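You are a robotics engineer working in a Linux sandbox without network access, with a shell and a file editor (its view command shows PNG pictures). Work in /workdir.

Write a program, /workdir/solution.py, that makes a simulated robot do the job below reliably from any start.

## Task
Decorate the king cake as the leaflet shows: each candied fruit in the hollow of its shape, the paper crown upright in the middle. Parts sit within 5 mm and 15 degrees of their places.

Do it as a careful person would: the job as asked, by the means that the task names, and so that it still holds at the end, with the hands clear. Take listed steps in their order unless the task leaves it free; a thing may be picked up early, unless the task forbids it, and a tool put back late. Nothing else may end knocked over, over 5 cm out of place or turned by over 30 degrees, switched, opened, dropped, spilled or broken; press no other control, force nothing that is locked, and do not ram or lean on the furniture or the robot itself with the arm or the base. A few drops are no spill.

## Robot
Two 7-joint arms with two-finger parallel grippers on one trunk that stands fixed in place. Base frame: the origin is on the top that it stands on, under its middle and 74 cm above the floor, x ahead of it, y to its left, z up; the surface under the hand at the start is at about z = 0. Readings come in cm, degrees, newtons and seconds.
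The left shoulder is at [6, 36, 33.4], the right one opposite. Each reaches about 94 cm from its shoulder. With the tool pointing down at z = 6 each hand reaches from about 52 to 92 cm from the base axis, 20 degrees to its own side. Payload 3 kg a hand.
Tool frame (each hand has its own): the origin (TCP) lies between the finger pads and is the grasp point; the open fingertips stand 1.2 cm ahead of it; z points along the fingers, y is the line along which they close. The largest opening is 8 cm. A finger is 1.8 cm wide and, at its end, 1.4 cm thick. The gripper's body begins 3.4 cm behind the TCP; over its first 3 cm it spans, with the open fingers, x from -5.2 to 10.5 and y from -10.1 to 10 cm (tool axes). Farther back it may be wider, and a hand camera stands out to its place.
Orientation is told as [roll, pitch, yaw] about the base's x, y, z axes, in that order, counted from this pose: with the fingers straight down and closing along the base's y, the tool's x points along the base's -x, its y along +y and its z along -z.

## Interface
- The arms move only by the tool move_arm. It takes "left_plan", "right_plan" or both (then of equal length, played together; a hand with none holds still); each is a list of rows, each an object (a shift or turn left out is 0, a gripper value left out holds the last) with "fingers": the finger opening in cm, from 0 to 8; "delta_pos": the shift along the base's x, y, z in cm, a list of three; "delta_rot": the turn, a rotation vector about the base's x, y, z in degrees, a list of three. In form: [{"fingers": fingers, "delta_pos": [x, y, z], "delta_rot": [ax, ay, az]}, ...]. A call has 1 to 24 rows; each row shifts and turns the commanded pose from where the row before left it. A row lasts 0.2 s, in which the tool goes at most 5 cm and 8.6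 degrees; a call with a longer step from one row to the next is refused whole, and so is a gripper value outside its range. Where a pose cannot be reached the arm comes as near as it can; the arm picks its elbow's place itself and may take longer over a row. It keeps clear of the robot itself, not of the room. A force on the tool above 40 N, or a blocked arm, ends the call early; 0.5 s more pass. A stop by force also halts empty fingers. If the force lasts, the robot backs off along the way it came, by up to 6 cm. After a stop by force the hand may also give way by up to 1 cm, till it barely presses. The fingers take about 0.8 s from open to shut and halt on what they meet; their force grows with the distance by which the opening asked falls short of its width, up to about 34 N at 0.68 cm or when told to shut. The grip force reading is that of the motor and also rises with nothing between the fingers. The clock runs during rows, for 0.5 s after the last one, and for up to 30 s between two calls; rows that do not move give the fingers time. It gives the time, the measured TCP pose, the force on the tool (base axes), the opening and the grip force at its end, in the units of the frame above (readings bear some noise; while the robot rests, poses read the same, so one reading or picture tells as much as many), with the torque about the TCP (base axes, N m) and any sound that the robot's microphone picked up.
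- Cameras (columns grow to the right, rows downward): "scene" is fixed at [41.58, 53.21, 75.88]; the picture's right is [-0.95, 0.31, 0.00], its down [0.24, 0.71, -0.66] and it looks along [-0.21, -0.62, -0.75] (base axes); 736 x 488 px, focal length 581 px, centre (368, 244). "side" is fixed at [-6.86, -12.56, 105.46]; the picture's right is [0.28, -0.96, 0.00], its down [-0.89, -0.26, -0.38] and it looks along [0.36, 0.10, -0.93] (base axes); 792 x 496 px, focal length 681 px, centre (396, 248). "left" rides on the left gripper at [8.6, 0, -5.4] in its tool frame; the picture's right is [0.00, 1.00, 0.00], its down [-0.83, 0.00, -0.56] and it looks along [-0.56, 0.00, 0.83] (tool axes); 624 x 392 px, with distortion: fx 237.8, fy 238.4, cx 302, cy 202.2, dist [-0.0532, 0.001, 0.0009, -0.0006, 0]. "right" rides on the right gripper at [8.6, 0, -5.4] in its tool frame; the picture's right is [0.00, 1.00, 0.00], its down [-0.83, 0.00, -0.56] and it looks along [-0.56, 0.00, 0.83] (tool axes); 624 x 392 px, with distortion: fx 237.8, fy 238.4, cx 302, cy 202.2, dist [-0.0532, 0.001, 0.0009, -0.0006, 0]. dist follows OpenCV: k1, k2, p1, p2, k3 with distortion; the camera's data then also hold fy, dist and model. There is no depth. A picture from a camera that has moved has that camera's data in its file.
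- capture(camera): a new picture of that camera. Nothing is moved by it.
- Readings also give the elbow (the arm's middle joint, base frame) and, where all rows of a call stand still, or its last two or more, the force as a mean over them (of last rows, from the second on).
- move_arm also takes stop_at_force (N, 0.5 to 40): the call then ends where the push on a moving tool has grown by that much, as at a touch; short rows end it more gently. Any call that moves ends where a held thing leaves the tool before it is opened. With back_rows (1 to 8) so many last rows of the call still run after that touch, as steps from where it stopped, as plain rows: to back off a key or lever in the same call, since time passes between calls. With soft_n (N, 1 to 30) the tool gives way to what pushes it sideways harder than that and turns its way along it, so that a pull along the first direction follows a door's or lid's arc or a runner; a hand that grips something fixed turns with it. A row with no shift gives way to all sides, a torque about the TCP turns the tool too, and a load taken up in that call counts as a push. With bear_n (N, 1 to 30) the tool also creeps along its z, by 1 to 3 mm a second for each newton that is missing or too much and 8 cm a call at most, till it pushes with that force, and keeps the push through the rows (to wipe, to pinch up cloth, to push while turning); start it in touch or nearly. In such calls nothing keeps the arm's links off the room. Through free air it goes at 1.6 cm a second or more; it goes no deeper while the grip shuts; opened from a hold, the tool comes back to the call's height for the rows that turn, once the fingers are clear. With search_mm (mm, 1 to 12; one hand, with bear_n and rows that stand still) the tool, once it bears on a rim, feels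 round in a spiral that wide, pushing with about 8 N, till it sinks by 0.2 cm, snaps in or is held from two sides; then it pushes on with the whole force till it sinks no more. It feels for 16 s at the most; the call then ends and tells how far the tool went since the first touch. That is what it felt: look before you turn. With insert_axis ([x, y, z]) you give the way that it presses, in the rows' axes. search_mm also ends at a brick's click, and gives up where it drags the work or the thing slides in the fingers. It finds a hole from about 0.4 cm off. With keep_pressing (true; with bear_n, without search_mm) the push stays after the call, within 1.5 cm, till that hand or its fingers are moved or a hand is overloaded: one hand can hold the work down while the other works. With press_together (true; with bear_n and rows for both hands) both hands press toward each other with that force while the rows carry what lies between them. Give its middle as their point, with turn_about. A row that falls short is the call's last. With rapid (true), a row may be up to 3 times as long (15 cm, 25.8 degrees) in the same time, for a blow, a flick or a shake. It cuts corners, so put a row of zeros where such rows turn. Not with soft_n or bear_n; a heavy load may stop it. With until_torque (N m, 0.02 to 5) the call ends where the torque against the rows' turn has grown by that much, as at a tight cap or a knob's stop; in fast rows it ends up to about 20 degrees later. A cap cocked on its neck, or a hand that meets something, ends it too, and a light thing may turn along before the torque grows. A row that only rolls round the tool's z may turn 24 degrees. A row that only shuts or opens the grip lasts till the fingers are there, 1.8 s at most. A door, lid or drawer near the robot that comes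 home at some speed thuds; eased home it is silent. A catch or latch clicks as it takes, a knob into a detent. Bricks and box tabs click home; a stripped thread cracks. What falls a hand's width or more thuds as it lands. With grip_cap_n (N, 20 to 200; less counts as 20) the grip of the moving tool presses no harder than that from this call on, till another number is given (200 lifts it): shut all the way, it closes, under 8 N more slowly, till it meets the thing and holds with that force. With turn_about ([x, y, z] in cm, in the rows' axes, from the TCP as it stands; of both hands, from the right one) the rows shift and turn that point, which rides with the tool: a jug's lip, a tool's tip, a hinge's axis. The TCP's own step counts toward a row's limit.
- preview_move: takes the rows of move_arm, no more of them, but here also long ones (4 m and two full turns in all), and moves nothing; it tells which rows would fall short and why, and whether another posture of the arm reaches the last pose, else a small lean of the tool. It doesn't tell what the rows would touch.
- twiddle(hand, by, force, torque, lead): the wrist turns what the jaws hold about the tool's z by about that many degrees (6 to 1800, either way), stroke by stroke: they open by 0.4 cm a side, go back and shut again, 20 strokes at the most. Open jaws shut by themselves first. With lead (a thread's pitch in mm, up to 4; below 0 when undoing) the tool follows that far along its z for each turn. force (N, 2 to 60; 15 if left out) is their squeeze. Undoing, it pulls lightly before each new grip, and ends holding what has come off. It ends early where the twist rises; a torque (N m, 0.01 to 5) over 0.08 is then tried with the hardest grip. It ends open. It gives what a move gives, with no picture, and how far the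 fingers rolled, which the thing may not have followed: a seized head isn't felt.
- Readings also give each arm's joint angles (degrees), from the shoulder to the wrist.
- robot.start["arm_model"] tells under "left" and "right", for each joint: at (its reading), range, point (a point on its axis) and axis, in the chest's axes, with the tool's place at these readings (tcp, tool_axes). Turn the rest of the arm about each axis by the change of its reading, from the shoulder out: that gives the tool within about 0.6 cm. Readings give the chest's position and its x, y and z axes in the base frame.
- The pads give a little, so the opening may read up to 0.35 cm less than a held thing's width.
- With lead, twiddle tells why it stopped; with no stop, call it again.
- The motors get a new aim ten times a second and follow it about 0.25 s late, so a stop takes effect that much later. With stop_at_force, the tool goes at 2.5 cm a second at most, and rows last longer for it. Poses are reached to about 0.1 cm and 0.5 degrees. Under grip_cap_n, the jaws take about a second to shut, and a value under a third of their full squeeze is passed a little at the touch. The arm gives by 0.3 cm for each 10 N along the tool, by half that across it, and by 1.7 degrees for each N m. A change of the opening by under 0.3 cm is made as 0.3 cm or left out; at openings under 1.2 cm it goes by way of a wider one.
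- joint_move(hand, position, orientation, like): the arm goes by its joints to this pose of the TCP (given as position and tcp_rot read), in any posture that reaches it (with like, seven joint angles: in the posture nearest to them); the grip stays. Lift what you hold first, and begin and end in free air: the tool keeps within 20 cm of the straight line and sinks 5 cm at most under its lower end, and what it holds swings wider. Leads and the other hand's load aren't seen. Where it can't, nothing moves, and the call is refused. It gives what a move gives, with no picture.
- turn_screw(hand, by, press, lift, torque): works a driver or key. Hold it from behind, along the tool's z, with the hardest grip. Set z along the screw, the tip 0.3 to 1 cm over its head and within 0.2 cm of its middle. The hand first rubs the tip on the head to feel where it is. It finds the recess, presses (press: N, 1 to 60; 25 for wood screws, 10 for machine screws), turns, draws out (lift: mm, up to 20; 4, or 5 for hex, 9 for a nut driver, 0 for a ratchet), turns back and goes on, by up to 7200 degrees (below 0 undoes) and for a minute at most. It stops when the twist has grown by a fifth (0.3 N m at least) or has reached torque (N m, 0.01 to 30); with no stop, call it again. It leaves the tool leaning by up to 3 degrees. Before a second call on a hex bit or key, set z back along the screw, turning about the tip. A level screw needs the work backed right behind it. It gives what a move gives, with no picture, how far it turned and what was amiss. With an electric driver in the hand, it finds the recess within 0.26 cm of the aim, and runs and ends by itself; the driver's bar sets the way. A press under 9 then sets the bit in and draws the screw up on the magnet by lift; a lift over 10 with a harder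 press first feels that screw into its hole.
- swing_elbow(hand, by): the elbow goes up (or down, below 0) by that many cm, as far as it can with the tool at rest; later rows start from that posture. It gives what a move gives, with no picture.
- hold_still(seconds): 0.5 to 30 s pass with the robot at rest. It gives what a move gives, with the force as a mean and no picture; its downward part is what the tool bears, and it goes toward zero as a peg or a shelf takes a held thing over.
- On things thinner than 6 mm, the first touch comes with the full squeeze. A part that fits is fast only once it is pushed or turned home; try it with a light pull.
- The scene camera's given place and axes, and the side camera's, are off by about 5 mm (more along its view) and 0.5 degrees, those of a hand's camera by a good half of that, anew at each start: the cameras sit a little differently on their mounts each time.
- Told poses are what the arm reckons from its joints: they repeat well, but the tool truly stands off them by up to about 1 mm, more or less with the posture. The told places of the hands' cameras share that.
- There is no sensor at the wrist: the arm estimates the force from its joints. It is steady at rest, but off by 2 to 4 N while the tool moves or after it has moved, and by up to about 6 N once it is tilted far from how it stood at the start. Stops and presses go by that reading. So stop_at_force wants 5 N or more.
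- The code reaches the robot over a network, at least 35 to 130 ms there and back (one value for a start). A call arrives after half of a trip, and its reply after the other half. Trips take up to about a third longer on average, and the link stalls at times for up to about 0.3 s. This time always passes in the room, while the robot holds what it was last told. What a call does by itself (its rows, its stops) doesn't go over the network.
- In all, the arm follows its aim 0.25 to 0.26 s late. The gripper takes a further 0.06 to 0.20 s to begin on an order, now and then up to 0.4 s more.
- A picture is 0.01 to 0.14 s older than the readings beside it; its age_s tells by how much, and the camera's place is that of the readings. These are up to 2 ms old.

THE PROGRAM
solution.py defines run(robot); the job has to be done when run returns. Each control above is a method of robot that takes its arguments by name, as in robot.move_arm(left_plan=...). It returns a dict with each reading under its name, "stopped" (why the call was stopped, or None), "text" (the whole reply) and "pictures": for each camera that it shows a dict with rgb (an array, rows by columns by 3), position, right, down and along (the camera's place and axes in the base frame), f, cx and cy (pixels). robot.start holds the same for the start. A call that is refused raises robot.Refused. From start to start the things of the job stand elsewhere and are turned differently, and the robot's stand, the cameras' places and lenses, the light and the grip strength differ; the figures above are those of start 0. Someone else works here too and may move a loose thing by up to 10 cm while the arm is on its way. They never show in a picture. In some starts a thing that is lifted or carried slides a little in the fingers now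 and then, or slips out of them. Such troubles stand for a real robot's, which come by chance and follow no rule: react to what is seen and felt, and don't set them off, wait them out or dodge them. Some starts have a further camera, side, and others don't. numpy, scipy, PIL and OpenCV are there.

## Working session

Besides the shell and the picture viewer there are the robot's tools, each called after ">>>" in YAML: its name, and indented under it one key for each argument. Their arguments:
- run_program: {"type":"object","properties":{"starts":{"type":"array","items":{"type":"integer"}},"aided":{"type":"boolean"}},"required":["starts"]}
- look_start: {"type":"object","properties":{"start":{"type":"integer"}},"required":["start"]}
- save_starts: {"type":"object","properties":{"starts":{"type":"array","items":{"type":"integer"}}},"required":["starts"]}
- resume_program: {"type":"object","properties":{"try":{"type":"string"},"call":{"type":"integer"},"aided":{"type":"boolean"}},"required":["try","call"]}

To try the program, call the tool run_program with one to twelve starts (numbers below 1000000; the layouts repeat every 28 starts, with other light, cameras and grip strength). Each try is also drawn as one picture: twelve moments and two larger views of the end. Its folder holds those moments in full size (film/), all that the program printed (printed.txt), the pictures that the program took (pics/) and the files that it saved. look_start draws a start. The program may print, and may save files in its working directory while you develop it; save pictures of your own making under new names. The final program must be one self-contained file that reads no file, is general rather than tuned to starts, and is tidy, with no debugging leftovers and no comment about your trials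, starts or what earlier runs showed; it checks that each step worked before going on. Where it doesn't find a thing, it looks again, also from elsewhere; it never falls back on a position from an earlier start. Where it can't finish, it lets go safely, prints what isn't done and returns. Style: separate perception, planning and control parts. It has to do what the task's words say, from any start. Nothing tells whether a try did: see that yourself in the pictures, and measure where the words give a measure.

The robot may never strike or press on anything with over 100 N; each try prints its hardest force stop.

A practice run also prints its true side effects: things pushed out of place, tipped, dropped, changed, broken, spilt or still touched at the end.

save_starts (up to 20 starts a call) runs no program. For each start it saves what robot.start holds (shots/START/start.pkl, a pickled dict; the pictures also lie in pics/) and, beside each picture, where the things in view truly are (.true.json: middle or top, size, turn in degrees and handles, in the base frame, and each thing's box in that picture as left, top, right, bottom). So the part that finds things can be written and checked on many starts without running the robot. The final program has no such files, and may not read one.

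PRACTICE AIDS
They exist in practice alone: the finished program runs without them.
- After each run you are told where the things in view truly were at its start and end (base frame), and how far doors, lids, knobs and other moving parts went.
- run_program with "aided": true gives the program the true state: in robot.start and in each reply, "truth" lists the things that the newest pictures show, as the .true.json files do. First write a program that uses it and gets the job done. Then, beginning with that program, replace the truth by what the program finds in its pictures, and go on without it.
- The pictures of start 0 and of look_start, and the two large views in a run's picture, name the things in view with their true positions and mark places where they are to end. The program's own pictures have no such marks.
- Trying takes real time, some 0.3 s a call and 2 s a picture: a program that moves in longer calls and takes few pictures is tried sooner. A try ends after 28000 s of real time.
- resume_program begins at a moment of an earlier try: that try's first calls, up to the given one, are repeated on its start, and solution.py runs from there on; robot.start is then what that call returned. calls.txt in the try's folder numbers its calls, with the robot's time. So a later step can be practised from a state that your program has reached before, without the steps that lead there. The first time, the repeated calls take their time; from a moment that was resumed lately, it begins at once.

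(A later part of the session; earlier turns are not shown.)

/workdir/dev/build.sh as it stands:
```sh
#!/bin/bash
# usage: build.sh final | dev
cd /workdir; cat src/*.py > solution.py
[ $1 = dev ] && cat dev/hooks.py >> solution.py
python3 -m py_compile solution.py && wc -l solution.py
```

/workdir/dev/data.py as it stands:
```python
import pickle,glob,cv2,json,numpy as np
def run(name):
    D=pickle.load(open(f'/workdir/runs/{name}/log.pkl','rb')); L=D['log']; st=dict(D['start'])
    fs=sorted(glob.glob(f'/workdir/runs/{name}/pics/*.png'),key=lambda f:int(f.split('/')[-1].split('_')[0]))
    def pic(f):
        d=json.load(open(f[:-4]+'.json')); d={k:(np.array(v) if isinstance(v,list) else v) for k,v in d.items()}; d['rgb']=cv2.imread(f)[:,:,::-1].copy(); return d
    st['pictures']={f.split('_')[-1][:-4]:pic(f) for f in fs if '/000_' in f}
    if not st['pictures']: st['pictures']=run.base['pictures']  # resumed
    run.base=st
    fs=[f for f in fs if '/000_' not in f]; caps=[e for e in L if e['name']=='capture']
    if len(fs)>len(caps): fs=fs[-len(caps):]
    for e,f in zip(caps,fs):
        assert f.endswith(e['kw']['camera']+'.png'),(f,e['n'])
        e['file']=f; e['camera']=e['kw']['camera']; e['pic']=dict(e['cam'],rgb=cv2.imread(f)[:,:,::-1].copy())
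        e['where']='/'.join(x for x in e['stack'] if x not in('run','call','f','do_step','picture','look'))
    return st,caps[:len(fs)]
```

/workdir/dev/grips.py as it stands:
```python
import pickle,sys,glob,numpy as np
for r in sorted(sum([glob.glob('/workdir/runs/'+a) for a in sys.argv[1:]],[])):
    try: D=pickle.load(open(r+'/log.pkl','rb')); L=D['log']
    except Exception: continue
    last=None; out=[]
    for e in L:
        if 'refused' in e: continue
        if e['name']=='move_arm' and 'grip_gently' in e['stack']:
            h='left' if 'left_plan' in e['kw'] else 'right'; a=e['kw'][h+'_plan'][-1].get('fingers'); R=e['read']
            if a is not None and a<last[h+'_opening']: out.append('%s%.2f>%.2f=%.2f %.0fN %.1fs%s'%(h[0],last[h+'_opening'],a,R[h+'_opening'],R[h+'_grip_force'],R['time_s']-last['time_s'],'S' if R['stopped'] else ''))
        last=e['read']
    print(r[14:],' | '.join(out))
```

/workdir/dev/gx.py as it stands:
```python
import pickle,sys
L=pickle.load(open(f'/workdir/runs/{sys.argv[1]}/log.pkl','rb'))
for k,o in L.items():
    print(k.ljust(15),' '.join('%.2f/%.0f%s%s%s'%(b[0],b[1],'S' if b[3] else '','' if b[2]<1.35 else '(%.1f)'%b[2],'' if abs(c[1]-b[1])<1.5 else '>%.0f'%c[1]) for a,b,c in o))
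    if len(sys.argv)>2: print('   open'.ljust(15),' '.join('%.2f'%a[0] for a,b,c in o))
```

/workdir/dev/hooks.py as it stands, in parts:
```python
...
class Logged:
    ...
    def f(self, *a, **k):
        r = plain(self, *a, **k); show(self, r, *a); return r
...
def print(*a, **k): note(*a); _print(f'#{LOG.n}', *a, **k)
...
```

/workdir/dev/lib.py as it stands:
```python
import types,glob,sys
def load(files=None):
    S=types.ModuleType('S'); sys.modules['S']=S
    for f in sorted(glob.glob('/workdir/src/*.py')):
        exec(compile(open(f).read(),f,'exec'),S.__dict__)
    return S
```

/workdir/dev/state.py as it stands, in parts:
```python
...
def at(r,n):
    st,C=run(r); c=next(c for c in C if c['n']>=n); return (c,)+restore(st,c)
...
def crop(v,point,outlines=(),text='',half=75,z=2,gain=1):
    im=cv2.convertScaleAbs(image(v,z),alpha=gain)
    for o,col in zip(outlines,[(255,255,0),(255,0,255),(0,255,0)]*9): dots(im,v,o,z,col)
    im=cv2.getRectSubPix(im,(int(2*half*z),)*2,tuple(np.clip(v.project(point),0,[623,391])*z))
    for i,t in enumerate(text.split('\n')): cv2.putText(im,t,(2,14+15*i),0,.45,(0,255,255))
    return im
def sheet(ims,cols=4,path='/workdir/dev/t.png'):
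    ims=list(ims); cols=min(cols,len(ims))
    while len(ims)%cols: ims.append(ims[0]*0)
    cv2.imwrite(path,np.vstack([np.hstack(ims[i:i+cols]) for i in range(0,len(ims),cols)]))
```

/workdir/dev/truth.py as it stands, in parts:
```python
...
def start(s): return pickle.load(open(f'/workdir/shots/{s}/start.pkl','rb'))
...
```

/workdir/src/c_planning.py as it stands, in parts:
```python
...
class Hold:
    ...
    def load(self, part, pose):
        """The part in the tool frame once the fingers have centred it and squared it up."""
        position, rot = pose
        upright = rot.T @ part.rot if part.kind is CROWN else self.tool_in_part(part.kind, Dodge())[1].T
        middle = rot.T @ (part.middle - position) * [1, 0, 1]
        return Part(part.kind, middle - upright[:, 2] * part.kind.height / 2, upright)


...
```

```bash
cd /workdir && wc -l dev/gexp*.py dev/grips.py dev/gx.py /tmp/gr.py; cat dev/gexp6.py; cat dev/gexp5.py | head -60; ls runs | sed 's/_start.*//' | uniq -c | tr '\n' ' '; grep -l "grip_cap" runs/*/solution.py | tr '\n' ' '
```

```text
  15 dev/gexp.py
  18 dev/gexp2.py
  14 dev/gexp3.py
  16 dev/gexp4.py
  20 dev/gexp5.py
  24 dev/gexp6.py
  12 dev/grips.py
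   5 dev/gx.py
  25 /tmp/gr.py
 149 total
import random, pickle
def run(robot):
    h=min(('left','right'),key=lambda h:robot.start[h+'_position'][2]); t=[robot.start['time_s']]; R=random.Random(1)
    def rd(r):
        dt=r['time_s']-t[0]; t[0]=r['time_s']
        return (r[h+'_opening'],r[h+'_grip_force'],round(dt,1),bool(r['stopped']))
    def call(rows,**kw): return rd(robot.move_arm(**{h+'_plan':rows},**kw))
    W=round(robot.start[h+'_opening']-1.3,1); f=open('out.txt','w'); LOG={}
    for name,n,calls in TESTS:
        o=LOG[name]=[]
        for k in range(n):
            call([{'fingers':round(W+R.uniform(1.0,1.4),2)}])
            for rows,kw in calls: last=call(rows,**kw)
            o.append((last,rd(robot.hold_still(seconds=0.5))))
        code=lambda x:'H' if max(x[0][1],x[1][1])>LIM else 'S' if x[0][3] or x[1][3] else 'b' if x[0][1]>x[1][1]+3 else '.'
        med=lambda v: sorted(v)[len(v)//2] if v else None
        rest=[x for x in o if code(x)!='H']
        print(name,''.join(map(code,o)),'o',med([x[1][0] for x in rest]),'F',med([x[1][1] for x in rest]),'dt',med([x[0][2] for x in rest]),file=f,flush=True)
    call([{'fingers':W+1.3}]); pickle.dump(LOG,open('log2.pkl','wb'))
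LIM=19
F=lambda *ws:([{'fingers':round(w,2)} for w in ws],{})
def shaky(*ws,tail=3):
    rows=[{'fingers':round(w,2)} for w in ws]+[{} for _ in range(tail)]
    return ([dict(r,delta_pos=[0,0,0.03*(-1)**i]) for i,r in enumerate(rows)],{})
import random, collections, pickle
def run(robot):
    h=min(('left','right'),key=lambda h:robot.start[h+'_position'][2]); t=[robot.start['time_s']]; R=random.Random(1)
    def rd(r):
        dt=r['time_s']-t[0]; t[0]=r['time_s']
        return (r[h+'_opening'],r[h+'_grip_force'],round(dt,1),bool(r['stopped']))
    def call(rows,**kw): return rd(robot.move_arm(**{h+'_plan':rows},**kw))
    W=round(robot.start[h+'_opening']-1.3,1); f=open('out.txt','w'); LOG={}
    for name,n,rows,kw in TESTS:
        o=LOG[name]=[]
        for k in range(n):
            call([{'fingers':round(W+R.uniform(1.0,1.4),2)}])
            o.append((call(rows,**kw),rd(robot.hold_still(seconds=0.5))))
        hard=[x for x in o if max(x[0][1],x[1][1])>LIM or x[0][3] or x[1][3]]
        rest=[x for x in o if x not in hard]; bump=[x for x in rest if x[0][1]>x[1][1]+3]
        med=lambda v: sorted(v)[len(v)//2] if v else None
        print(name,'hard',len(hard),'bump',len(bump),'of',n,'| soft o',med([x[1][0] for x in rest]),'F',med([x[1][1] for x in rest]),'dt',med([x[0][2] for x in rest]),'|',' '.join('%.2f/%.0f(%.1f)>%.2f/%.0f'%(*x[0][:3],*x[1][:2]) for x in hard[:3]),file=f,flush=True)
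    call([{'fingers':W+1.3}]); pickle.dump(LOG,open('log2.pkl','wb'))
LIM=19
F=lambda w:[{'fingers':w}]
      1 003       1 004       3 005       1 006       1 007       1 008       2 009       1 010       1 011       1 012       4 013       4 014       1 015       1 016       1 017       1 018       1 019       1 020       6 021       1 022       1 023       1 024       1 025       1 026       1 027       1 028       8 029       1 030       1 031      12 032       1 033      12 034       1 035       1 036       2 037      12 038       3 039       1 040       1 041       1 042       1 043       2 044       1 045       4 046       3 047       3 048      12 049 runs/004_start0/solution.py runs/011_start0/solution.py 
```

```bash
cd /workdir && cat /tmp/gr.py; head -c 1500 runs/049_start233/calls.txt; python3 - <<'EOF'
import pickle
L=pickle.load(open('/workdir/runs/049_start233/log.pkl','rb'))['log']
for e in L:
    if e['n'] in (156,172,186): print(e['read']['text'],'\n')
EOF
```

```text
import pickle,glob,numpy as np
out=[]
for f in sorted(glob.glob('/workdir/runs/*/log.pkl')):
    try: L=pickle.load(open(f,'rb'))['log']
    except Exception as e: continue
    prev=None
    for i,e in enumerate(L):
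        if 'read' not in e: continue
        kw=e['kw']
        for h in ('left','right'):
            rows=kw.get(h+'_plan')
            if rows and any('fingers' in r for r in rows) and prev:
                nxt=next((x['read'] for x in L[i+1:] if 'read' in x and x['name']!='capture'),None)
                out.append(dict(run=f.split('/')[-2],n=e['n'],h=h,rows=len(rows),ask=[r['fingers'] for r in rows if 'fingers' in r][-1],frm=prev[h+'_opening'],o=e['read'][h+'_opening'],F=e['read'][h+'_grip_force'],
                  dt=e['read']['time_s']-prev['time_s'],grip='grip_gently' in e['stack'],stack=e['stack'][-4:],kw={k:v for k,v in kw.items() if 'plan' not in k},o2=nxt and nxt[h+'_opening'],F2=nxt and nxt[h+'_grip_force'],text=e['read'].get('text','')))
        prev=e['read']
pickle.dump(out,open('/tmp/gr.pkl','wb'))
G=[g for g in out if g['grip'] and g['ask']<g['frm'] and g['rows']==1 and g['run']>='020']
print(len(out),len(G),{str(g['kw']) for g in out})
for a in sorted({g['ask'] for g in G}):
    H=[g for g in G if g['ask']==a]
    if len(H)<8: continue
    F=np.array([g['F'] for g in H]); print('ask',a,len(H),'F q',np.quantile(F,[0,.05,.5,.95,.99,1]).round(1),'dt q',np.quantile([g['dt'] for g in H],[0,.5,.9,.99,1]).round(1),'open q',np.quantile([g['o'] for g in H],[0,.05,.5,.95,1]).round(2))
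for g in G:
    if g['F']>15.5 or (g['ask']>5 and g['F']>9): print(g['run'],g['n'],g['h'][0],'from',g['frm'],'ask',g['ask'],'o',g['o'],'F',g['F'],'dt %.1f'%g['dt'],'next',g['o2'],g['F2'])
1 0.8 s move_arm
2 1.0 s capture
3 2.0 s move_arm
4 2.2 s capture
5 5.0 s joint_move
6 10.1 s joint_move
7 10.2 s capture
8 10.6 s capture
9 10.7 s capture
10 10.9 s capture
11 14.4 s joint_move
12 14.6 s capture
13 19.3 s joint_move
14 22.3 s joint_move
15 25.2 s joint_move
16 25.3 s capture
17 30.6 s joint_move
18 32.7 s joint_move
19 32.9 s capture
20 34.5 s joint_move
21 36.5 s joint_move
22 36.7 s capture
23 42.1 s joint_move
24 45.4 s joint_move
25 45.6 s capture
26 50.8 s joint_move
27 50.9 s capture
28 56.9 s joint_move
29 57.0 s capture
30 60.2 s joint_move
31 63.3 s joint_move
32 63.5 s capture
33 66.6 s joint_move
34 69.4 s joint_move
35 69.5 s capture
36 74.0 s move_arm
37 77.8 s joint_move
38 77.9 s capture
39 79.6 s move_arm
40 79.8 s capture
41 82.0 s move_arm
42 82.1 s capture
43 83.4 s move_arm
44 85.1 s move_arm
45 85.2 s capture
46 87.3 s joint_move
47 87.4 s capture
48 88.7 s move_arm
49 88.8 s capture
50 90.2 s move_arm
51 91.3 s move_arm
52 92.5 s move_arm
53 92.7 s capture
54 97.3 s joint_move
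55 97.4 s capture
56 99.1 s move_arm
57 101.8 s joint_move
58 101.9 s capture
59 103.8 s move_arm
60 103.9 s capture
61 106.6 s move_arm
62 106.7 s capture
63 108.0 s move_arm
64 109.6 s move_arm
65 109.8 s capture
66 111.8 s joint_move
67 111.9 s capture
68 113.2 s move_arm
69 113.3 s capture
70 114.7 s move_arm
71 115.7 s move_arm
72 117.2 s move_arm
73 117.3 s capture
74 121.8 s joint_move
75 123.2 s move_arm
76 125.5 s joint_move
77 128.0 s joint_move
78 128.1time_s: 222.2
left_position: [49.39, 28.42, 36.02]
left_tcp_rot: [0.0, 0.0, -100.1]
left_ft_force: [0.3, 1.1, 0.8]
left_mean force: [0.31, 1.07, 0.85]
left_moment: [-0.09, -0.11, -0.04]
left_opening: 2.61
left_grip_force: 0.0
left_joint angles: [10.5, -19.8, -0.5, 135.4, -0.2, 64.4, -90.0]
left_elbow: [3.1, 36.59, 65.9]
right_position: [35.72, -62.01, 2.08]
right_tcp_rot: [0.1, -0.1, -14.9]
right_ft_force: [0.0, 0.5, 1.3]
right_mean force: [-0.02, 0.53, 1.49]
right_moment: [-0.11, 0.01, -0.11]
right_opening: 2.0
right_grip_force: 4.3
right_joint angles: [-41.0, 20.3, 0.0, 154.1, 1.2, 5.6, -27.3]
right_elbow: [20.08, -48.31, 60.2]
right joints allow a turn about the tool's z of: [190.0, -230.0]
chest position: [0.02, 0.0, 33.39]
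chest axes: [[1.0, 0.0, 0.0], [0.0, 1.0, 0.0], [0.0, 0.0, 1.0]]
stopped in row 1 (right hand): the held thing left the tool; the commanded pose is now the measured one 

time_s: 245.9
left_position: [49.39, 28.42, 36.02]
left_tcp_rot: [0.0, 0.0, -100.1]
left_ft_force: [0.3, 1.1, 0.6]
left_mean force: [0.29, 1.12, 0.57]
left_moment: [-0.11, -0.1, -0.01]
left_opening: 2.61
left_grip_force: 0.0
left_joint angles: [10.5, -19.8, -0.5, 135.4, -0.2, 64.4, -90.0]
left_elbow: [3.1, 36.59, 65.9]
right_position: [30.47, -63.55, 2.09]
right_tcp_rot: [0.0, -10.2, 150.1]
right_ft_force: [-0.3, 0.4, 3.2]
right_mean force: [-0.31, 0.23, 3.1]
right_moment: [0.06, -0.09, -0.18]
right_opening: 1.88
right_grip_force: 24.0
right_joint angles: [-47.8, 18.5, -0.9, 152.9, -9.4, 18.5, -189.5]
right_elbow: [17.91, -49.3, 60.79]
right joints allow a turn about the tool's z of: [360.0, -60.0]
chest position: [0.02, 0.0, 33.39]
chest axes: [[1.0, 0.0, 0.0], [0.0, 1.0, 0.0], [0.0, 0.0, 1.0]]
stopped in row 1 (right hand): the held thing left the tool; the commanded pose is now the measured one 

time_s: 270.6
left_position: [49.39, 28.42, 36.02]
left_tcp_rot: [0.0, 0.0, -100.1]
left_ft_force: [-0.7, 1.6, 1.3]
left_mean force: [-0.69, 1.58, 1.38]
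left_moment: [-0.09, -0.09, -0.04]
left_opening: 2.61
left_grip_force: 0.1
left_joint angles: [10.5, -19.8, -0.5, 135.4, -0.2, 64.4, -90.0]
left_elbow: [3.1, 36.59, 65.9]
right_position: [27.23, -14.12, 2.19]
right_tcp_rot: [0.0, 30.0, 29.8]
right_ft_force: [-0.6, 0.6, 3.7]
right_mean force: [-0.52, 0.52, 3.58]
right_moment: [-0.07, -0.35, 0.0]
right_opening: 2.46
right_grip_force: 12.1
right_joint angles: [44.1, 18.5, -0.4, 151.0, 10.8, 40.3, 3.7]
right_elbow: [18.9, -23.61, 60.81]
right joints allow a turn about the tool's z of: [150.0, -260.0]
chest position: [0.02, 0.0, 33.39]
chest axes: [[1.0, 0.0, 0.0], [0.0, 1.0, 0.0], [0.0, 0.0, 1.0]] 
```

```bash
cd /workdir && for r in runs/0{11,39,40,41,42,43,44,45}_*; do if [ -f $r/out.txt ]; then echo "== $r"; cut -c1-200 $r/out.txt; grep -n "^TESTS" -A8 $r/solution.py | cut -c1-260; fi; done; echo; cut -c1-200 runs/011_start0/printed.txt | head -40; tail -22 runs/011_start0/solution.py | cut -c1-200
```

```text
== runs/041_start213
2.0 2.00/0(1.9) 2.00/0(1.1) 2.00/0(1.1)
2.0 2.00/0(1.2) 2.00/0(1.1) 2.00/0(1.1)
2.0 2.00/0(1.2) 2.00/0(1.1) 2.00/0(1.1)
2.0 2.00/0(1.2) 2.00/0(1.1) 2.00/0(1.1)
1.95 2.00/0(1.2) 2.00/0(1.1) 2.00/0(1.1)
1.95 2.00/0(1.0) 2.00/0(1.1) 2.00/0(1.1)
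1.95 2.00/0(1.2) 2.00/0(1.2) 2.00/0(1.0)
1.95 2.00/0(1.0) 2.00/0(1.1) 2.00/0(1.1)
1.9 1.89/0(1.2) 1.89/1(1.1) 1.89/0(1.1)
1.9 1.89/0(1.2) 1.89/0(1.1) 1.89/0(1.1)
1.9 1.89/0(1.2) 1.89/0(1.1) 1.89/0(1.1)
1.9 1.89/0(1.0) 1.89/0(1.1) 1.89/0(1.1)
1.85 1.81/2(1.0) 1.81/1(1.1) 1.81/1(1.1)
1.85 1.85/1(1.2) 1.85/1(1.1) 1.85/0(1.1)
1.85 1.89/0(5.6) 1.89/1(1.1) 1.89/1(1.1)
1.85 1.89/0(5.6) 1.89/0(1.1) 1.89/0(1.1)
1.8 1.81/1(1.3) 1.81/1(1.0) 1.81/1(1.2)
1.8 1.70/5(1.4) 1.70/5(1.1) 1.70/6(1.1)
1.8 1.70/5(1.4) 1.70/5(1.1) 1.70/5(1.1)
1.8 1.70/5(1.5) 1.70/5(1.0) 1.70/6(1.1)
1.74 1.78/2(1.3) 1.78/2(1.1) 1.78/2(1.1)
1.74 1.70/6(1.4) 1.70/5(1.1) 1.70/6(1.1)
1.74 1.78/2(1.2) 1.78/3(1.1) 1.78/3(1.2)
1.74 1.70/0(2.0) 1.70/0(1.1) 1.70/0(1.1)
== runs/042_start213
plain 1.42 hard 0 bump 0 of 14 | soft o 1.44 F 0.0 dt 1.0 | 
soft  1.42 hard 0 bump 0 of 14 | soft o 1.44 F 0.1 dt 1.0 | 
stop  1.42 hard 0 bump 0 of 14 | soft o 1.44 F 0.1 dt 1.0 | 
plain 1.39 hard 7 bump 0 of 14 | soft o 1.44 F 2.7 dt 1.0 | 1.41/32(1.0)>1.37/32 1.37/33(1.0)>1.37/32 1.37/32(1.0)>1.37/32
soft  1.39 hard 7 bump 0 of 14 | soft o 1.44 F 2.6 dt 1.0 | 1.37/32(1.6)>1.37/32 1.37/32(1.0)>1.37/32 1.37/32(1.0)>1.37/32
stop  1.39 hard 7 bump 0 of 14 | soft o 1.44 F 2.6 dt 1.0 | 1.37/32(1.0)>1.37/32 1.37/32(1.0)>1.37/32 1.37/32(1.3)>1.37/32
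plain 1.36 hard 3 bump 0 of 14 | soft o 1.44 F 3.4 dt 1.0 | 1.41/14(1.0)>1.37/35 1.37/36(2.0)>1.37/35 1.37/35(1.7)>1.37/35
soft  1.36 hard 0 bump 0 of 14 | soft o 1.44 F 3.4 dt 1.0 | 
stop  1.36 hard 0 bump 0 of 14 | soft o 1.44 F 3.6 dt 1.0 | 
plain 1.33 hard 0 bump 5 of 14 | soft o 1.41 F 7.5 dt 1.7 | 
soft  1.33 hard 0 bump 4 of 14 | soft o 1.41 F 7.2 dt 1.7 | 
stop  1.33 hard 0 bump 7 of 14 | soft o 1.41 F 7.1 dt 1.5 | 
plain 1.30 hard 0 bump 0 of 14 | soft o 1.41 F 10.1 dt 1.2 | 
soft  1.30 hard 0 bump 0 of 14 | soft o 1.41 F 10.0 dt 1.2 | 
stop  1.30 hard 0 bump 0 of 14 | soft o 1.41 F 10.1 dt 1.2 | 
plain 1.27 hard 0 bump 0 of 14 | soft o 1.41 F 10.0 dt 1.2 | 
soft  1.27 hard 0 bump 0 of 14 | soft o 1.41 F 9.8 dt 1.2 | 
stop  1.27 hard 0 bump 0 of 14 | soft o 1.41 F 10.0 dt 1.2 | 
plain 1.24 hard 0 bump 0 of 14 | soft o 1.41 F 10.3 dt 1.0 | 
soft  1.24 hard 0 bump 0 of 14 | soft o 1.41 F 10.2 dt 1.0 | 
stop  1.24 hard 0 bump 0 of 14 | soft o 1.41 F 10.4 dt 1.0 | 
21:TESTS=[('%s %.2f'%(name,w),14,F(w),kw) for w in (1.42,1.39,1.36,1.33,1.30,1.27,1.24) for name,kw in (('plain',{}),('soft ',dict(soft_n=20)),('stop ',dict(stop_at_force=30)))]
== runs/043_start213
plain    1.39 .H.H.H.H o 1.44 F 3.2 dt 1.0
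2call .5 1.39 .H.H.H.H o 1.44 F 2.6 dt 1.0
2call.33 1.39 .H.H.H.H o 1.44 F 2.5 dt 1.3
2call .2 1.39 ........ o 1.55 F 0.0 dt 0.8
2rows .5 1.39 ..H.H..H o 1.44 F 3.1 dt 1.2
ramp .3  1.39 ..H..H.H o 1.44 F 3.0 dt 1.7
shaky    1.39 ..H..H.. o 1.44 F 3.1 dt 1.6
shakyrmp 1.39 .H.H.... o 1.55 F 0.2 dt 3.2
plain    1.36 ........ o 1.44 F 3.7 dt 1.0
2call .5 1.36 ........ o 1.44 F 3.5 dt 1.0
2call.33 1.36 ........ o 1.44 F 3.5 dt 1.3
2call .2 1.36 ........ o 1.52 F 0.0 dt 0.8
2rows .5 1.36 ........ o 1.44 F 3.5 dt 1.2
ramp .3  1.36 bHHb.... o 1.44 F 3.4 dt 1.4
shaky    1.36 ........ o 1.44 F 3.8 dt 1.6
shakyrmp 1.36 ........ o 1.44 F 3.5 dt 3.2
plain    1.33 ...b.... o 1.44 F 7.2 dt 1.7
2call .5 1.33 ....b... o 1.44 F 7.2 dt 1.7
2call.33 1.33 .....b.. o 1.44 F 7.2 dt 1.3
2call .2 1.33 ........ o 1.44 F 7.2 dt 1.3
2rows .5 1.33 bbbbb... o 1.44 F 7.3 dt 1.3
ramp .3  1.33 ..bbbbbb o 1.44 F 7.4 dt 1.6
shaky    1.33 ........ o 1.44 F 7.2 dt 1.9
shakyrmp 1.33 ........ o 1.44 F 7.1 dt 3.2
25:TESTS=[('%s %.2f'%(name,w),8,calls) for w in (1.39,1.36,1.33) for name,calls in (
26- ('plain   ',[F(w)]),
27- ('2call .5',[F(w+.5),F(w)]),
28- ('2call.33',[F(w+.33),F(w)]),
29- ('2call .2',[F(w+.2),F(w)]),
30- ('2rows .5',[F(w+.5,w)]),
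31- ('ramp .3 ',[F(w+.9,w+.6,w+.3,w)]),
32- ('shaky   ',[shaky(w)]),
33- ('shakyrmp',[shaky(*[w+.1*i for i in range(8,-1,-1)])]),
== runs/045_start213
capture ['stopped', 'text', 'taken'] taken
preview ['stopped', 'text', 'every row is in reach', 'pictures'] every row is in reach
time_s: 264.1
left_position: [47.32, 51.04, 36.0]
left_tcp_rot: [0.3, 0.0, -70.2]
left_ft_force: [-0.1, 0.2, -0.5]
left_moment: [-0.09, -0.05, 0.12]
left_opening: 4.22
left_grip_force: 0.1
left_joint angles: [-19.2, -20.1, -0.8, 135.8, -0.3, 64.0, -90.0]
left_elbow: [3.0, 35.1, 65.9]
right_position: [41.19, -30.62, 2.11]
right_tcp_rot: [-0.1, -0.1, -22.6]
right_ft_force: [-2.2, -0.3, 1.1]
right_moment: [-0.1, -0.32, 0.09]
right_opening: 1.41
right_grip_force: 13.2
right_joint angles: [14.4, 17.9, -2.0, 160.3, 14.9, 1.8, 20.2]
right_elbow: [23.1, -31.91, 60.91]
right joints allow a turn about the tool's z of: [140.0, -290.0]
chest position: [-0.0, -0.01, 33.41]
chest axes: [[1.0, 0.0, 0.0], [0.0, 1.0, 0.0], [0.0, 0.0, 1.0]] 1.2000000000000455

A1.85 1.94/3.9(1.1) 1.94/2.9(1.0) 1.94/3.1(1.0) 1.94/2.8(1.1) 1.94/3.3(1.2) 1.94/3.5(1.0) 1.94/4.0(1.0) 1.94/3.2(1.0) 1.94/3.2(1.0) 1.94/3.9(1.0)
A1.8 1.94/5.3(1.0) 1.90/5.2(1.6) 1.94/4.3(1.2) 1.90/7.4(1.0) 1.94/4.4(1.0) 1.90/7.2(1.0) 1.94/4.5(1.0) 1.90/7.1(1.0) 1.94/4.6(1.2) 1.86/12.5(1.0)
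A1.7 1.86/7.6(1.0) 1.90/6.9(1.2) 1.90/6.7(1.1) 1.90/6.9(1.0) 1.90/6.3(1.6) 1.90/6.3(1.1) 1.90/6.6(1.2) 1.90/6.8(1.0) 1.90/6.9(1.0) 1.90/6.9(1.0)
A1.6 1.82/12.8(1.4) 1.82/12.3(1.0) 1.82/12.0(1.2) 1.82/11.9(1.0) 1.82/11.5(1.2) 1.82/11.7(1.0) 1.82/12.6(1.4) 1.82/12.4(1.0) 1.82/11.5(1.2) 1.82/12.4(1.1)
B1.93 1.98/2.4(1.2) 1.98/3.0(1.4) 1.71/29.7(1.6) 1.98/1.3(1.2) 1.86/6.1(1.4) 1.86/6.4(1.4) 1.86/5.7(1.2) 1.86/6.4(1.4) 1.86/6.2(1.5) 1.86/6.0(1.4)
B61.93 1.86/5.6(2.2) 1.86/6.2(2.4) 1.86/6.1(2.0) 1.86/6.5(2.2) 1.86/6.1(2.0) 1.86/6.7(2.2) 1.86/5.8(1.8) 1.86/5.4(2.2) 1.86/6.0(2.2) 1.86/6.4(2.3)
C1.93 1.86/5.9(1.4) 1.86/6.3(1.2) 1.86/5.7(1.3) 1.94/2.7(1.2) 1.86/6.4(1.4) 1.86/5.7(1.2) 1.86/6.2(1.2) 1.86/6.5(1.4) 1.86/6.5(1.6) 1.86/5.8(1.2)
G1.93 2.09/0.0(3.4) 2.09/0.0(3.5) 2.09/0.1(3.5) 2.09/0.0(3.4) 2.09/0.0(3.4) 2.09/0.0(3.5) 2.09/0.1(3.4) 2.09/0.1(3.8) 2.09/0.1(3.5) 2.09/0.1(3.4)
E1.93 1.86/6.3(1.0) 1.86/6.0(1.2) 1.86/6.0(1.2) 1.86/5.8(1.3) 1.86/6.6(1.2) 1.86/6.1(1.2) 1.94/2.1(1.0) 1.86/6.1(1.0) 1.86/6.1(1.2) 1.86/5.9(1.0)
B1.83 1.67/31.7(1.3)S 1.67/26.1(1.3)S 1.86/3.5(1.2) 1.86/3.8(1.2) 1.86/4.0(1.2) 1.86/3.8(1.2) 1.86/3.5(1.3) 1.86/3.9(1.2) 1.86/2.8(1.2) 1.86/3.5(1.3)
B61.83 1.86/3.4(2.0) 1.86/3.8(2.0) 1.86/3.4(2.0) 1.86/3.0(2.1) 1.86/3.4(2.0) 1.86/3.6(2.0) 1.86/3.6(2.1) 1.67/25.3(1.2)S 1.86/3.2(2.0) 1.86/3.3(2.0)
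C1.83 1.86/3.5(1.2) 1.86/3.8(1.4) 1.86/3.5(1.2) 1.86/3.3(1.2) 1.86/3.1(1.4) 1.86/4.5(1.2) 1.86/3.5(1.2) 1.86/3.8(1.6) 1.86/3.4(1.3) 1.86/3.3(1.2)
G1.83 1.98/0.0(3.4) 1.98/0.0(3.4) 1.98/0.0(3.5) 1.98/0.1(3.4) 1.98/0.0(3.4) 1.98/0.1(3.5) 1.98/0.1(3.5) 1.98/0.1(3.4) 1.98/0.0(3.4) 1.98/0.0(3.5)
E1.83 1.86/3.4(1.3) 1.86/3.4(1.0) 1.86/3.2(1.0) 1.86/3.3(1.0) 1.86/3.4(1.0) 1.86/3.3(1.0) 1.86/3.5(1.2) 1.86/3.6(1.1) 1.86/3.3(1.0) 1.86/3.5(1.4)
D1.93 2.09/0.0(1.3) 1.94/1.8(1.8) 1.90/2.5(1.8) 1.90/2.8(1.8) 1.94/0.7(1.1) 2.13/0.0(1.2) 1.90/2.2(1.7) 2.17/0.0(1.0) 2.09/0.1(1.2) 2.09/0.2(1.2)
D1.83 1.86/3.2(1.8) 1.67/26.3(1.5)S 1.90/3.1(1.8) 1.86/3.7(1.2) 2.09/0.1(1.2) 1.86/3.5(1.8) 1.86/3.3(1.5) 2.09/0.0(1.2) 1.90/3.0(1.2) 1.90/3.3(1.9)
D1.6 1.82/9.1(1.4) 1.82/9.7(1.4) 1.79/8.7(1.4) 1.79/10.5(1.4) 1.82/9.5(1.5) 1.79/10.9(1.6) 1.82/9.5(1.4) 1.79/10.2(1.4) 1.79/10.5(1.6) 1.82/9.6(1.4)
def run(robot):
    h='left'; t=[0]
    def call(rows,**kw):
        r=robot.move_arm(left_plan=rows,**kw); dt=r['time_s']-t[0]; t[0]=r['time_s']
        return '%.2f/%.1f(%.1f)%s'%(r[h+'_opening'],r[h+'_grip_force'],dt,'S' if r['stopped'] else '')
    def test(name,rows,w0=3.3,n=10,**kw):
        o=[]
        for k in range(n):
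            call([{'fingers':w0}]); o.append(call(rows,**kw))
        print(name,' '.join(o))
    up=lambda w,s:{'fingers':w,'delta_pos':[0,0,s]}
    for w in (1.85,1.8,1.7,1.6): test('A%s'%w,[{'fingers':w}])
    for w in (1.93,1.83):
        test('B%s'%w,[up(w,.02),up(w,-.02)],w0=2.6)
        test('B6%s'%w,[up(w,.02),up(w,-.02)]*3,w0=2.6)
        test('C%s'%w,[{'fingers':2.35},{'fingers':w}])
        test('G%s'%w,[up(2.63-(2.63-w)*(k+1)/14,.02*(-1)**k) for k in range(14)],w0=2.63)
        test('E%s'%w,[{'fingers':w}],soft_n=20)
    for w in (1.93,1.83,1.6): test('D%s'%w,[{'fingers':w}],grip_cap_n=20)
    call([{'fingers':3.3}])
```

```bash
cd /workdir && python3 /tmp/gr.py | cut -c1-200
```

```text
4264 964 {'{}'}
ask 1.22 205 F q [ 4.1  4.6  8.5 14.3 23.  42.2] dt q [1.  1.1 1.4 1.7 1.8] open q [1.39 1.4  1.42 1.44 3.65]
ask 1.66 205 F q [ 0.7  5.3  9.  14.  22.7 25.6] dt q [0.9 1.2 1.7 2.  2.3] open q [1.52 1.8  1.86 1.92 2.22]
ask 1.68 68 F q [ 6.7  7.   9.2 13.4 15.6 15.7] dt q [1.  1.3 1.7 2.  2.1] open q [1.8  1.8  1.92 1.95 1.98]
ask 1.71 16 F q [ 5.7  6.1  8.4 10.9 11.9 12.1] dt q [0.9 1.2 1.5 1.7 1.7] open q [1.84 1.84 1.87 1.9  1.9 ]
ask 1.74 117 F q [ 0.1  6.   8.4 11.7 13.2 26.1] dt q [1.  1.2 1.8 1.9 2. ] open q [1.35 1.89 1.94 1.98 2.  ]
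ask 1.8 18 F q [ 5.7  6.4  7.6 10.2 10.7 10.8] dt q [1.  1.2 1.8 2.  2. ] open q [1.91 1.91 1.95 1.99 2.01]
ask 2.3 68 F q [ 0.1  7.3 10.5 13.5 18.2 24. ] dt q [1.  1.3 1.9 1.9 2. ] open q [1.88 2.42 2.55 2.61 2.61]
ask 2.37 120 F q [ 6.2  6.8  9.1 12.2 14.5 15.9] dt q [1.  1.2 1.9 2.1 2.1] open q [2.48 2.51 2.58 2.64 2.64]
ask 2.48 19 F q [ 4.8  5.6  6.9 15.9 19.6 20.5] dt q [1.  1.2 1.5 1.9 2. ] open q [2.07 2.48 2.6  2.65 2.65]
ask 5.32 88 F q [ 0.   0.9  3.2 19.9 25.8 27.1] dt q [1.  1.2 1.4 2.  2. ] open q [4.88 5.15 5.36 5.43 5.46]
021_start59 175 r from 4.1 ask 2.48 o 2.07 F 20.5 dt 1.4 next 4.1 0.0
021_start77 248 r from 6.94 ask 5.32 o 4.88 F 21.7 dt 1.5 next 5.3 0.2
029_start66 302 r from 6.94 ask 5.32 o 4.94 F 18.2 dt 1.3 next 5.38 2.7
032_start73 322 r from 6.94 ask 5.32 o 4.99 F 19.2 dt 1.6 next 5.28 0.1
032_start87 178 l from 2.7 ask 1.22 o 1.41 F 16.8 dt 1.1 next 1.41 16.4
032_start87 252 l from 3.42 ask 1.74 o 1.35 F 26.1 dt 1.5 next 1.71 0.1
034_start107 282 r from 6.93 ask 5.32 o 5.37 F 10.5 dt 1.5 next 5.1 20.9
034_start107 306 l from 6.84 ask 5.32 o 5.22 F 23.4 dt 1.0 next 5.34 0.6
039_start213 175 r from 4.11 ask 2.37 o 2.48 F 15.9 dt 1.1 next 2.55 9.1
039_start213 293 r from 6.92 ask 5.32 o 5.14 F 27.1 dt 1.2 next 5.37 0.0
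044_start87 252 l from 3.42 ask 1.66 o 1.86 F 15.8 dt 1.0 next 1.83 14.3
046_start70 80 l from 3.95 ask 1.66 o 2.1 F 23.3 dt 1.8 next 2.1 24.1
046_start70 153 r from 3.88 ask 1.22 o 3.6 F 41.9 dt 1.2 next 3.6 41.5
046_start78 320 l from 3.93 ask 1.22 o 3.65 F 23.0 dt 1.2 next 3.65 22.9
046_start80 40 r from 3.69 ask 1.66 o 2.1 F 25.6 dt 2.0 next 2.1 25.6
046_start80 115 l from 3.9 ask 1.22 o 3.63 F 42.2 dt 1.1 next 3.63 41.8
046_start80 302 r from 3.45 ask 1.68 o 1.86 F 15.7 dt 1.2 next 1.86 14.5
046_start80 369 l from 4.89 ask 3.42 o 3.72 F 20.8 dt 1.1 next 3.72 20.4
046_start84 189 r from 3.93 ask 1.22 o 3.63 F 22.1 dt 1.1 next 3.63 21.8
047_start59 101 l from 4.1 ask 1.66 o 2.04 F 22.9 dt 2.3 next 2.04 22.7
047_start59 302 r from 6.94 ask 5.32 o 4.91 F 20.3 dt 1.2 next 5.36 3.0
047_start73 57 r from 4.06 ask 1.66 o 2.21 F 19.1 dt 1.5 next 2.21 19.5
049_start233 172 r from 4.12 ask 2.3 o 1.88 F 24.0 dt 1.7 next 2.32 0.0
049_start237 264 r from 6.94 ask 5.32 o 5.16 F 25.6 dt 1.1 next 5.0 2.8
049_start242 150 l from 5.03 ask 3.42 o 3.91 F 16.1 dt 1.6 next 3.91 16.0
```

```bash
cd /workdir && cat > /tmp/gr2.py <<'EOF'
import pickle,numpy as np,collections
out=pickle.load(open('/tmp/gr.pkl','rb'))
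out=[g for g in out if g['run']>='020' and g['rows']==1]
free=[g for g in out if not g['grip']]
for name,sel in (('free closing',[g for g in free if g['ask']<g['frm']]),('free opening',[g for g in free if g['ask']>g['frm']])):
    d=np.array([g['o']-g['ask'] for g in sel]); print(name,len(sel),np.quantile(d,[0,.01,.1,.5,.9,.99,1]).round(2),'F',np.quantile([g['F'] for g in sel],[.5,.99,1]),'dt',np.quantile([g['dt'] for g in sel],[0,.1,.5,.9]).round(1))
    print('   ',[(g['run'][:3],g['n'],g['frm'],g['ask'],g['o'],g['F']) for g in sel if abs(g['o']-g['ask'])>.12][:14])
G=[g for g in out if g['grip'] and g['ask']<g['frm']]
by=collections.defaultdict(list)
for g in G: by[g['run']].append(g)
print('per run: strip F median, fig (o,F,dt), cherry')
for r,v in by.items():
    s=[g['F'] for g in v if g['ask']==1.22]
    if not s or r<'029': continue
    if np.median(s)>11: print(r,round(np.median(s)),' '.join('%s%.2f/%.0f(%.1f)'%(g['h'][0],g['o'],g['F'],g['dt']) for g in v if 2.25<g['ask']<2.5),'|',' '.join('%.2f/%.0f(%.1f)'%(g['o'],g['F'],g['dt']) for g in v if g['ask'] in (1.68,1.74,1.71,1.8)),'|',' '.join('%.2f/%.0f(%.1f)'%(g['o'],g['F'],g['dt']) for g in v if g['ask']>5))
print('strength',sorted(round(np.median([g['F'] for g in v if g['ask']==1.22])) for r,v in by.items() if any(g['ask']==1.22 for g in v)))
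for a in (1.22,1.66,1.68,1.74,2.3,2.37,5.32):
    print(a,sorted(collections.Counter(round(g['dt'],1) for g in G if g['ask']==a).items()))
EOF
python3 /tmp/gr2.py | cut -c1-330
```

```text
free closing 179 [-0.13 -0.12 -0.05  0.    0.06  0.49  1.6 ] F [ 0.1    5.228 41.7  ] dt [0.7 1.1 1.4 5.6]
    [('034', 233, 4.22, 4.1, 4.22, 0.0), ('046', 328, 3.61, 2.0, 3.6, 22.7), ('046', 123, 3.6, 2.0, 3.6, 41.7), ('046', 248, 4.23, 4.1, 4.23, 0.0), ('048', 341, 1.35, 0.4, 0.27, 0.1), ('049', 99, 2.88, 2.7, 2.88, 0.0)]
free opening 1665 [-0.16 -0.14 -0.05  0.    0.04  0.06  0.08] F [0.1 0.2 0.3] dt [0.7 0.9 1.1 3.3]
    [('021', 150, 2.57, 2.7, 2.57, 0.1), ('021', 66, 2.56, 2.7, 2.56, 0.1), ('021', 78, 2.57, 2.7, 2.57, 0.0), ('021', 90, 2.55, 2.7, 2.55, 0.1), ('021', 128, 2.58, 2.7, 2.58, 0.0), ('029', 113, 2.58, 2.7, 2.58, 0.0), ('029', 94, 2.58, 2.7, 2.58, 0.0), ('029', 93, 2.55, 2.7, 2.55, 0.1), ('029', 131, 2.55, 2.7, 2.55, 0.1), ('029'
per run: strip F median, fig (o,F,dt), cherry
029_start62 11 r2.54/12(2.0) r2.54/11(1.6) l2.53/10(1.7) | 1.90/12(1.8) 1.94/11(1.7) 1.90/12(1.8) | 5.18/4(1.3)
032_start70 12 l2.48/15(1.2) l2.55/11(1.7) l2.55/12(1.8) | 1.89/11(1.8) 1.93/9(1.1) 1.89/12(1.2) | 5.39/4(1.2)
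032_start87 13 l2.52/13(2.1) l2.52/10(1.8) l2.52/12(1.6) r2.49/9(1.9) | 1.35/26(1.5) 1.89/12(1.1) 1.89/13(1.5) 1.77/0(1.1) | 5.37/4(1.1) 5.31/2(1.3)
034_start80 13 r2.49/12(1.2) l2.55/10(1.9) l2.55/11(1.9) | 1.86/9(1.8) 1.89/9(1.8) 1.92/12(1.3) | 5.34/1(1.3)
034_start85 12 r2.55/12(1.3) l2.55/11(1.1) l2.55/11(1.1) | 1.93/8(1.4) 1.93/8(1.1) 1.93/8(1.0) | 5.35/3(1.3)
039_start213 14 r2.48/16(1.1) l2.52/10(2.1) l2.52/11(2.0) | 1.89/11(1.8) 1.89/7(1.8) 1.89/10(1.9) | 5.14/27(1.2) 5.33/1(1.4) 5.22/5(1.2)
039_start214 12 r2.58/10(1.0) r2.58/10(1.5) l2.58/10(1.1) r2.56/10(1.3) | 1.94/9(1.1) 1.94/8(1.0) 1.92/10(1.0) | 5.34/4(1.2) 5.20/4(1.4)
044_start213 14 r2.48/11(1.9) |  | 5.22/5(1.1)
044_start87 13 l2.40/10(1.9) r2.43/8(1.9) |  | 5.25/5(1.2)
046_start70 13 l2.48/15(1.2) l2.45/13(1.9) l2.45/11(1.8) | 1.89/12(1.7) 1.89/11(1.2) 1.89/11(1.1) | 5.39/4(1.2)
046_start80 12 r2.43/7(1.9) r2.46/9(1.9) l2.49/10(1.8) | 1.80/13(1.6) 1.86/16(1.2) 1.89/16(1.2) | 5.22/4(1.1)
047_start59 14 l2.45/12(1.7) l2.47/10(1.9) r2.45/11(1.9) | 1.80/9(1.7) 1.80/9(1.8) 1.82/12(1.7) | 4.91/20(1.2)
048_start59 14 l2.47/14(2.0) l2.47/12(1.7) r2.41/8(1.7) | 1.80/9(1.7) 1.80/9(1.7) 1.85/11(2.0) | 5.24/4(1.1)
049_start233 12 r2.00/4(1.6) r1.88/24(1.7) r2.46/12(1.9) r2.44/12(1.2) r2.32/0(1.2) | 1.86/14(1.9) 1.80/8(2.1) 1.83/13(1.9) | 5.34/0(1.4) 5.31/1(1.2)
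strength [4, 5, 5, 5, 5, 5, 5, 5, 5, 5, 6, 6, 6, 6, 6, 6, 7, 7, 7, 7, 7, 7, 7, 7, 8, 8, 8, 8, 8, 8, 8, 8, 8, 9, 9, 9, 9, 10, 10, 10, 10, 10, 10, 10, 10, 10, 10, 10, 11, 11, 11, 12, 12, 12, 12, 12, 12, 13, 13, 13, 13, 13, 14, 14, 14, 14, 14]
1.22 [(1.0, 39), (1.1, 69), (1.2, 48), (1.3, 28), (1.4, 13), (1.5, 2), (1.6, 3), (1.7, 1), (1.8, 2)]
1.66 [(0.9, 3), (1.0, 38), (1.1, 54), (1.2, 39), (1.3, 24), (1.4, 11), (1.5, 3), (1.6, 4), (1.7, 13), (1.8, 9), (1.9, 4), (2.0, 2), (2.3, 1)]
1.68 [(1.0, 4), (1.1, 12), (1.2, 15), (1.3, 10), (1.4, 4), (1.5, 2), (1.6, 3), (1.7, 11), (1.8, 3), (1.9, 2), (2.0, 1), (2.1, 1)]
1.74 [(1.0, 27), (1.1, 24), (1.2, 21), (1.3, 12), (1.4, 7), (1.5, 4), (1.6, 2), (1.7, 3), (1.8, 14), (1.9, 2), (2.0, 1)]
2.3 [(1.0, 3), (1.1, 9), (1.2, 11), (1.3, 12), (1.4, 6), (1.5, 1), (1.6, 3), (1.7, 8), (1.8, 6), (1.9, 8), (2.0, 1)]
2.37 [(1.0, 15), (1.1, 19), (1.2, 30), (1.3, 14), (1.4, 7), (1.5, 4), (1.6, 4), (1.7, 8), (1.8, 5), (1.9, 8), (2.0, 3), (2.1, 3)]
5.32 [(1.0, 16), (1.1, 24), (1.2, 20), (1.3, 12), (1.4, 7), (1.5, 4), (1.6, 1), (1.7, 1), (1.9, 1), (2.0, 2)]
```

```bash
cd /workdir && cat dev/resume.py; cat > /tmp/v.py <<'EOF'
import sys; sys.path.insert(0,'/workdir/dev')
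from state import *
ims=[]
for n,p in ((153,[35.8,-62,1.8]),(155,[35.8,-62,1.8]),(158,[35.8,-62,1.8]),(171,[30.3,-63.5,1.8]),(174,[30.3,-63.5,1.8]),(178,[32.3,-63.5,1.8]),(221,[30.3,-63.5,1.8]),(223,[30.3,-63.5,1.8])):
    c,sc,E,v=at('049_start233',n); ims.append(crop(v,np.array(p),text=str(c['n']),half=75,z=2,gain=1.3))
sheet(ims)
EOF
python3 /tmp/v.py
```

```text
"""usage: resume.py RUN N [extra python]  -> dev solution that restores the scene known at call N"""
import sys,pickle,base64,subprocess,zlib; sys.path.insert(0,'/workdir/dev')
import data,numpy as np
r,n=sys.argv[1],int(sys.argv[2])
st,C=data.run(r); L=pickle.load(open(f'/workdir/runs/{r}/log.pkl','rb'))['log']
s=next(e for e in L if e['n']>n and 'scene' in e)['scene']
for p in st['pictures'].values(): p.pop('rgb')
st.pop('truth',None)
blob=base64.b64encode(zlib.compress(pickle.dumps((st,s)))).decode()
subprocess.run(['/workdir/dev/build.sh','dev'])
open('/workdir/solution.py','a').write(f'''
import base64, zlib
def run(robot):
    global LOG, JOB
    st, s = pickle.loads(zlib.decompress(base64.b64decode("{blob}")))
    LOG = Logged(robot); now = LOG.start; LOG.start = st
    JOB = j = Job(LOG); j.hands.reply = now; j.hands.aims = {{h: j.hands.pose(h) for h in HANDS}}
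    N = {{k.name: k for k in LEAFLET_STEPS}}; sc = j.scene
    sc.put_cake(Flat(*s['cake'])); sc.parts = [Part(N[n], f, R, d) for n, f, R, d in s['parts']]
    sc.dishes = [Flat(*d) for d in s['dishes']]; sc.leaflets = [Flat(*d) for d in s['leaflets']]
    sc.far_edge, sc.right_edge, sc.left_edge = s['edges']
    for k, v in s['corr'].items(): j.eyes.corrections[k][:] = v
    j.eyes.casts.update(s['casts']); j.planner.choose_rest(); j.survey = lambda: None
    try:
        exec({sys.argv[3] if len(sys.argv)>3 else ''!r}, globals(), dict(j=j, sc=sc))
        j.run()
    except Exception: traceback.print_exc(file=sys.stdout)
    finally:
        pickle.dump(dict(log=LOG.log, notes=LOG.notes, end=_snap(), start={{k: v for k, v in st.items() if k != 'pictures'}}), open('log.pkl', 'wb'))
''')
```

View /workdir/dev/t.png

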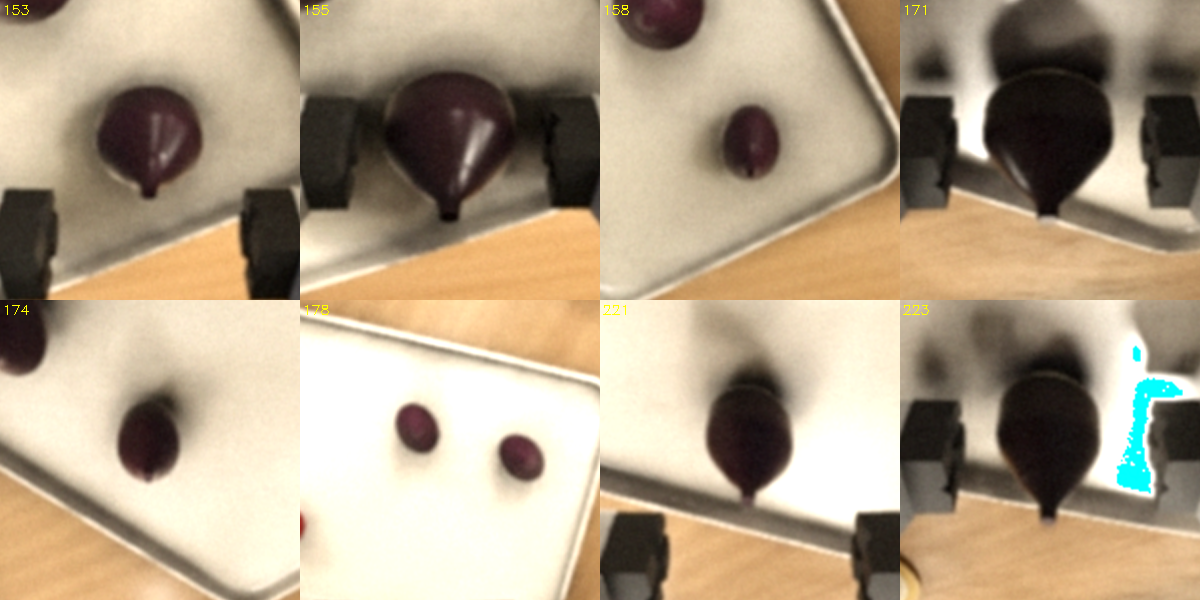

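```bash
cd /workdir && cat > dev/gexp7.py <<'EOF'
import random, pickle
def run(robot):
    h=min(('left','right'),key=lambda h:robot.start[h+'_position'][2]); t=[robot.start['time_s']]; R=random.Random(1)
    def rd(r):
        dt=r['time_s']-t[0]; t[0]=r['time_s']
        return (r[h+'_opening'],r[h+'_grip_force'],round(dt,1),bool(r['stopped']))
    def call(rows,**kw): return rd(robot.move_arm(**{h+'_plan':rows},**kw))
    f=open('out.txt','w')
    for name,n,calls in TESTS:
        o=[]
        for k in range(n):
            for rows,kw in calls: last=call(rows,**kw)
            o.append('%.2f/%.0f(%.1f)%s'%(*last[:3],'S'*last[3]))
        print(name,' '.join(o),file=f,flush=True)
    call([{'fingers':4.1}])
F=lambda *ws,**kw:([{'fingers':round(w,2)} for w in ws],kw)
EOF
cp dev/gexp7.py solution.py; cat >> solution.py <<'EOF'
TESTS=[('near 2.95',10,[F(2.95),F(2.3)]),
       ('cap near ',10,[F(2.95),F(2.3,grip_cap_n=20)]),
       ('cap far  ',10,[F(4.1),F(2.3,grip_cap_n=20)]),
       ('far      ',10,[F(4.1,grip_cap_n=200),F(2.3)]),
       ('near 2.95',10,[F(2.95),F(2.3)])]
EOF
```

```text
(no output)
```

>>> resume_program:
  try: "049_start233"
  call: 155

```text
start 233: the program ran to its end; ended at 356 s after 101 calls; force stops 0; side effects: none; picture: runs/050_start233/film.png
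truly, at the start (base frame, cm): candied orange middle [28.4, -7.9, 1.2], turned 9.0 degrees; candied cherry middle [26.7, -71.6, 1.4], turned 3.0 degrees; candied pumpkin strip middle [33.3, -15.1, 1.1], turned 1.0 degrees; candied fig middle [35.8, -62.1, 1.8], turned -7.0 degrees; candied orange middle [32.2, -70.0, 1.2], turned 38.0 degrees; candied cherry middle [39.5, -9.3, 1.4], turned 12.0 degrees; candied pumpkin strip middle [24.5, -65.2, 1.1], turned 41.0 degrees; candied fig middle [27.1, -14.2, 1.8], turned -23.0 degrees; candied orange middle [38.7, -16.0, 1.2], turned -23.0 degrees; candied cherry middle [34.0, -8.8, 1.4], turned -9.0 degrees; candied pumpkin strip middle [37.8, -68.3, 1.1], turned -5.0 degrees; candied fig middle [30.3, -63.5, 1.8], turned 34.0 degrees; paper crown middle [14.9, -84.7, 2.0], turned 12.0 degrees; cinnamon shaker middle [34.7, 15.5, 4.1], turned -90.0 degrees; fruit dish middle [31.0, -66.8, 0.6], turned -73.0 degrees; fruit dish middle [33.5, -11.9, 0.6], turned -98.0 degrees
truly, at the end (base frame, cm): candied orange middle [25.5, -38.0, 5.6], turned -1.0 degrees; candied cherry middle [26.7, -71.6, 1.4], turned 3.0 degrees; candied pumpkin strip middle [29.6, -45.1, 5.6], turned 60.0 degrees; candied fig middle [35.9, -62.1, 1.8], turned -4.0 degrees; candied orange middle [37.9, -45.2, 5.6], turned 113.0 degrees; candied cherry middle [39.5, -9.3, 1.4], turned 12.0 degrees; candied pumpkin strip middle [29.6, -30.9, 5.6], turned 121.0 degrees; candied fig middle [27.1, -14.2, 1.8], turned -23.0 degrees; candied orange middle [37.8, -30.9, 5.6], turned 59.0 degrees; candied cherry middle [34.0, -8.8, 1.4], turned -9.0 degrees; candied pumpkin strip middle [41.9, -38.0, 5.6], turned 1.0 degrees; candied fig middle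 [30.3, -63.5, 1.8], turned 34.0 degrees; paper crown middle [14.9, -84.7, 2.0], turned 12.0 degrees; fruit dish middle [31.0, -66.8, 0.6], turned -73.0 degrees; king cake middle [33.7, -38.0, 2.8], turned -90.0 degrees; leaflet middle [57.1, 39.0, 13.3], turned -90.0 degrees
```

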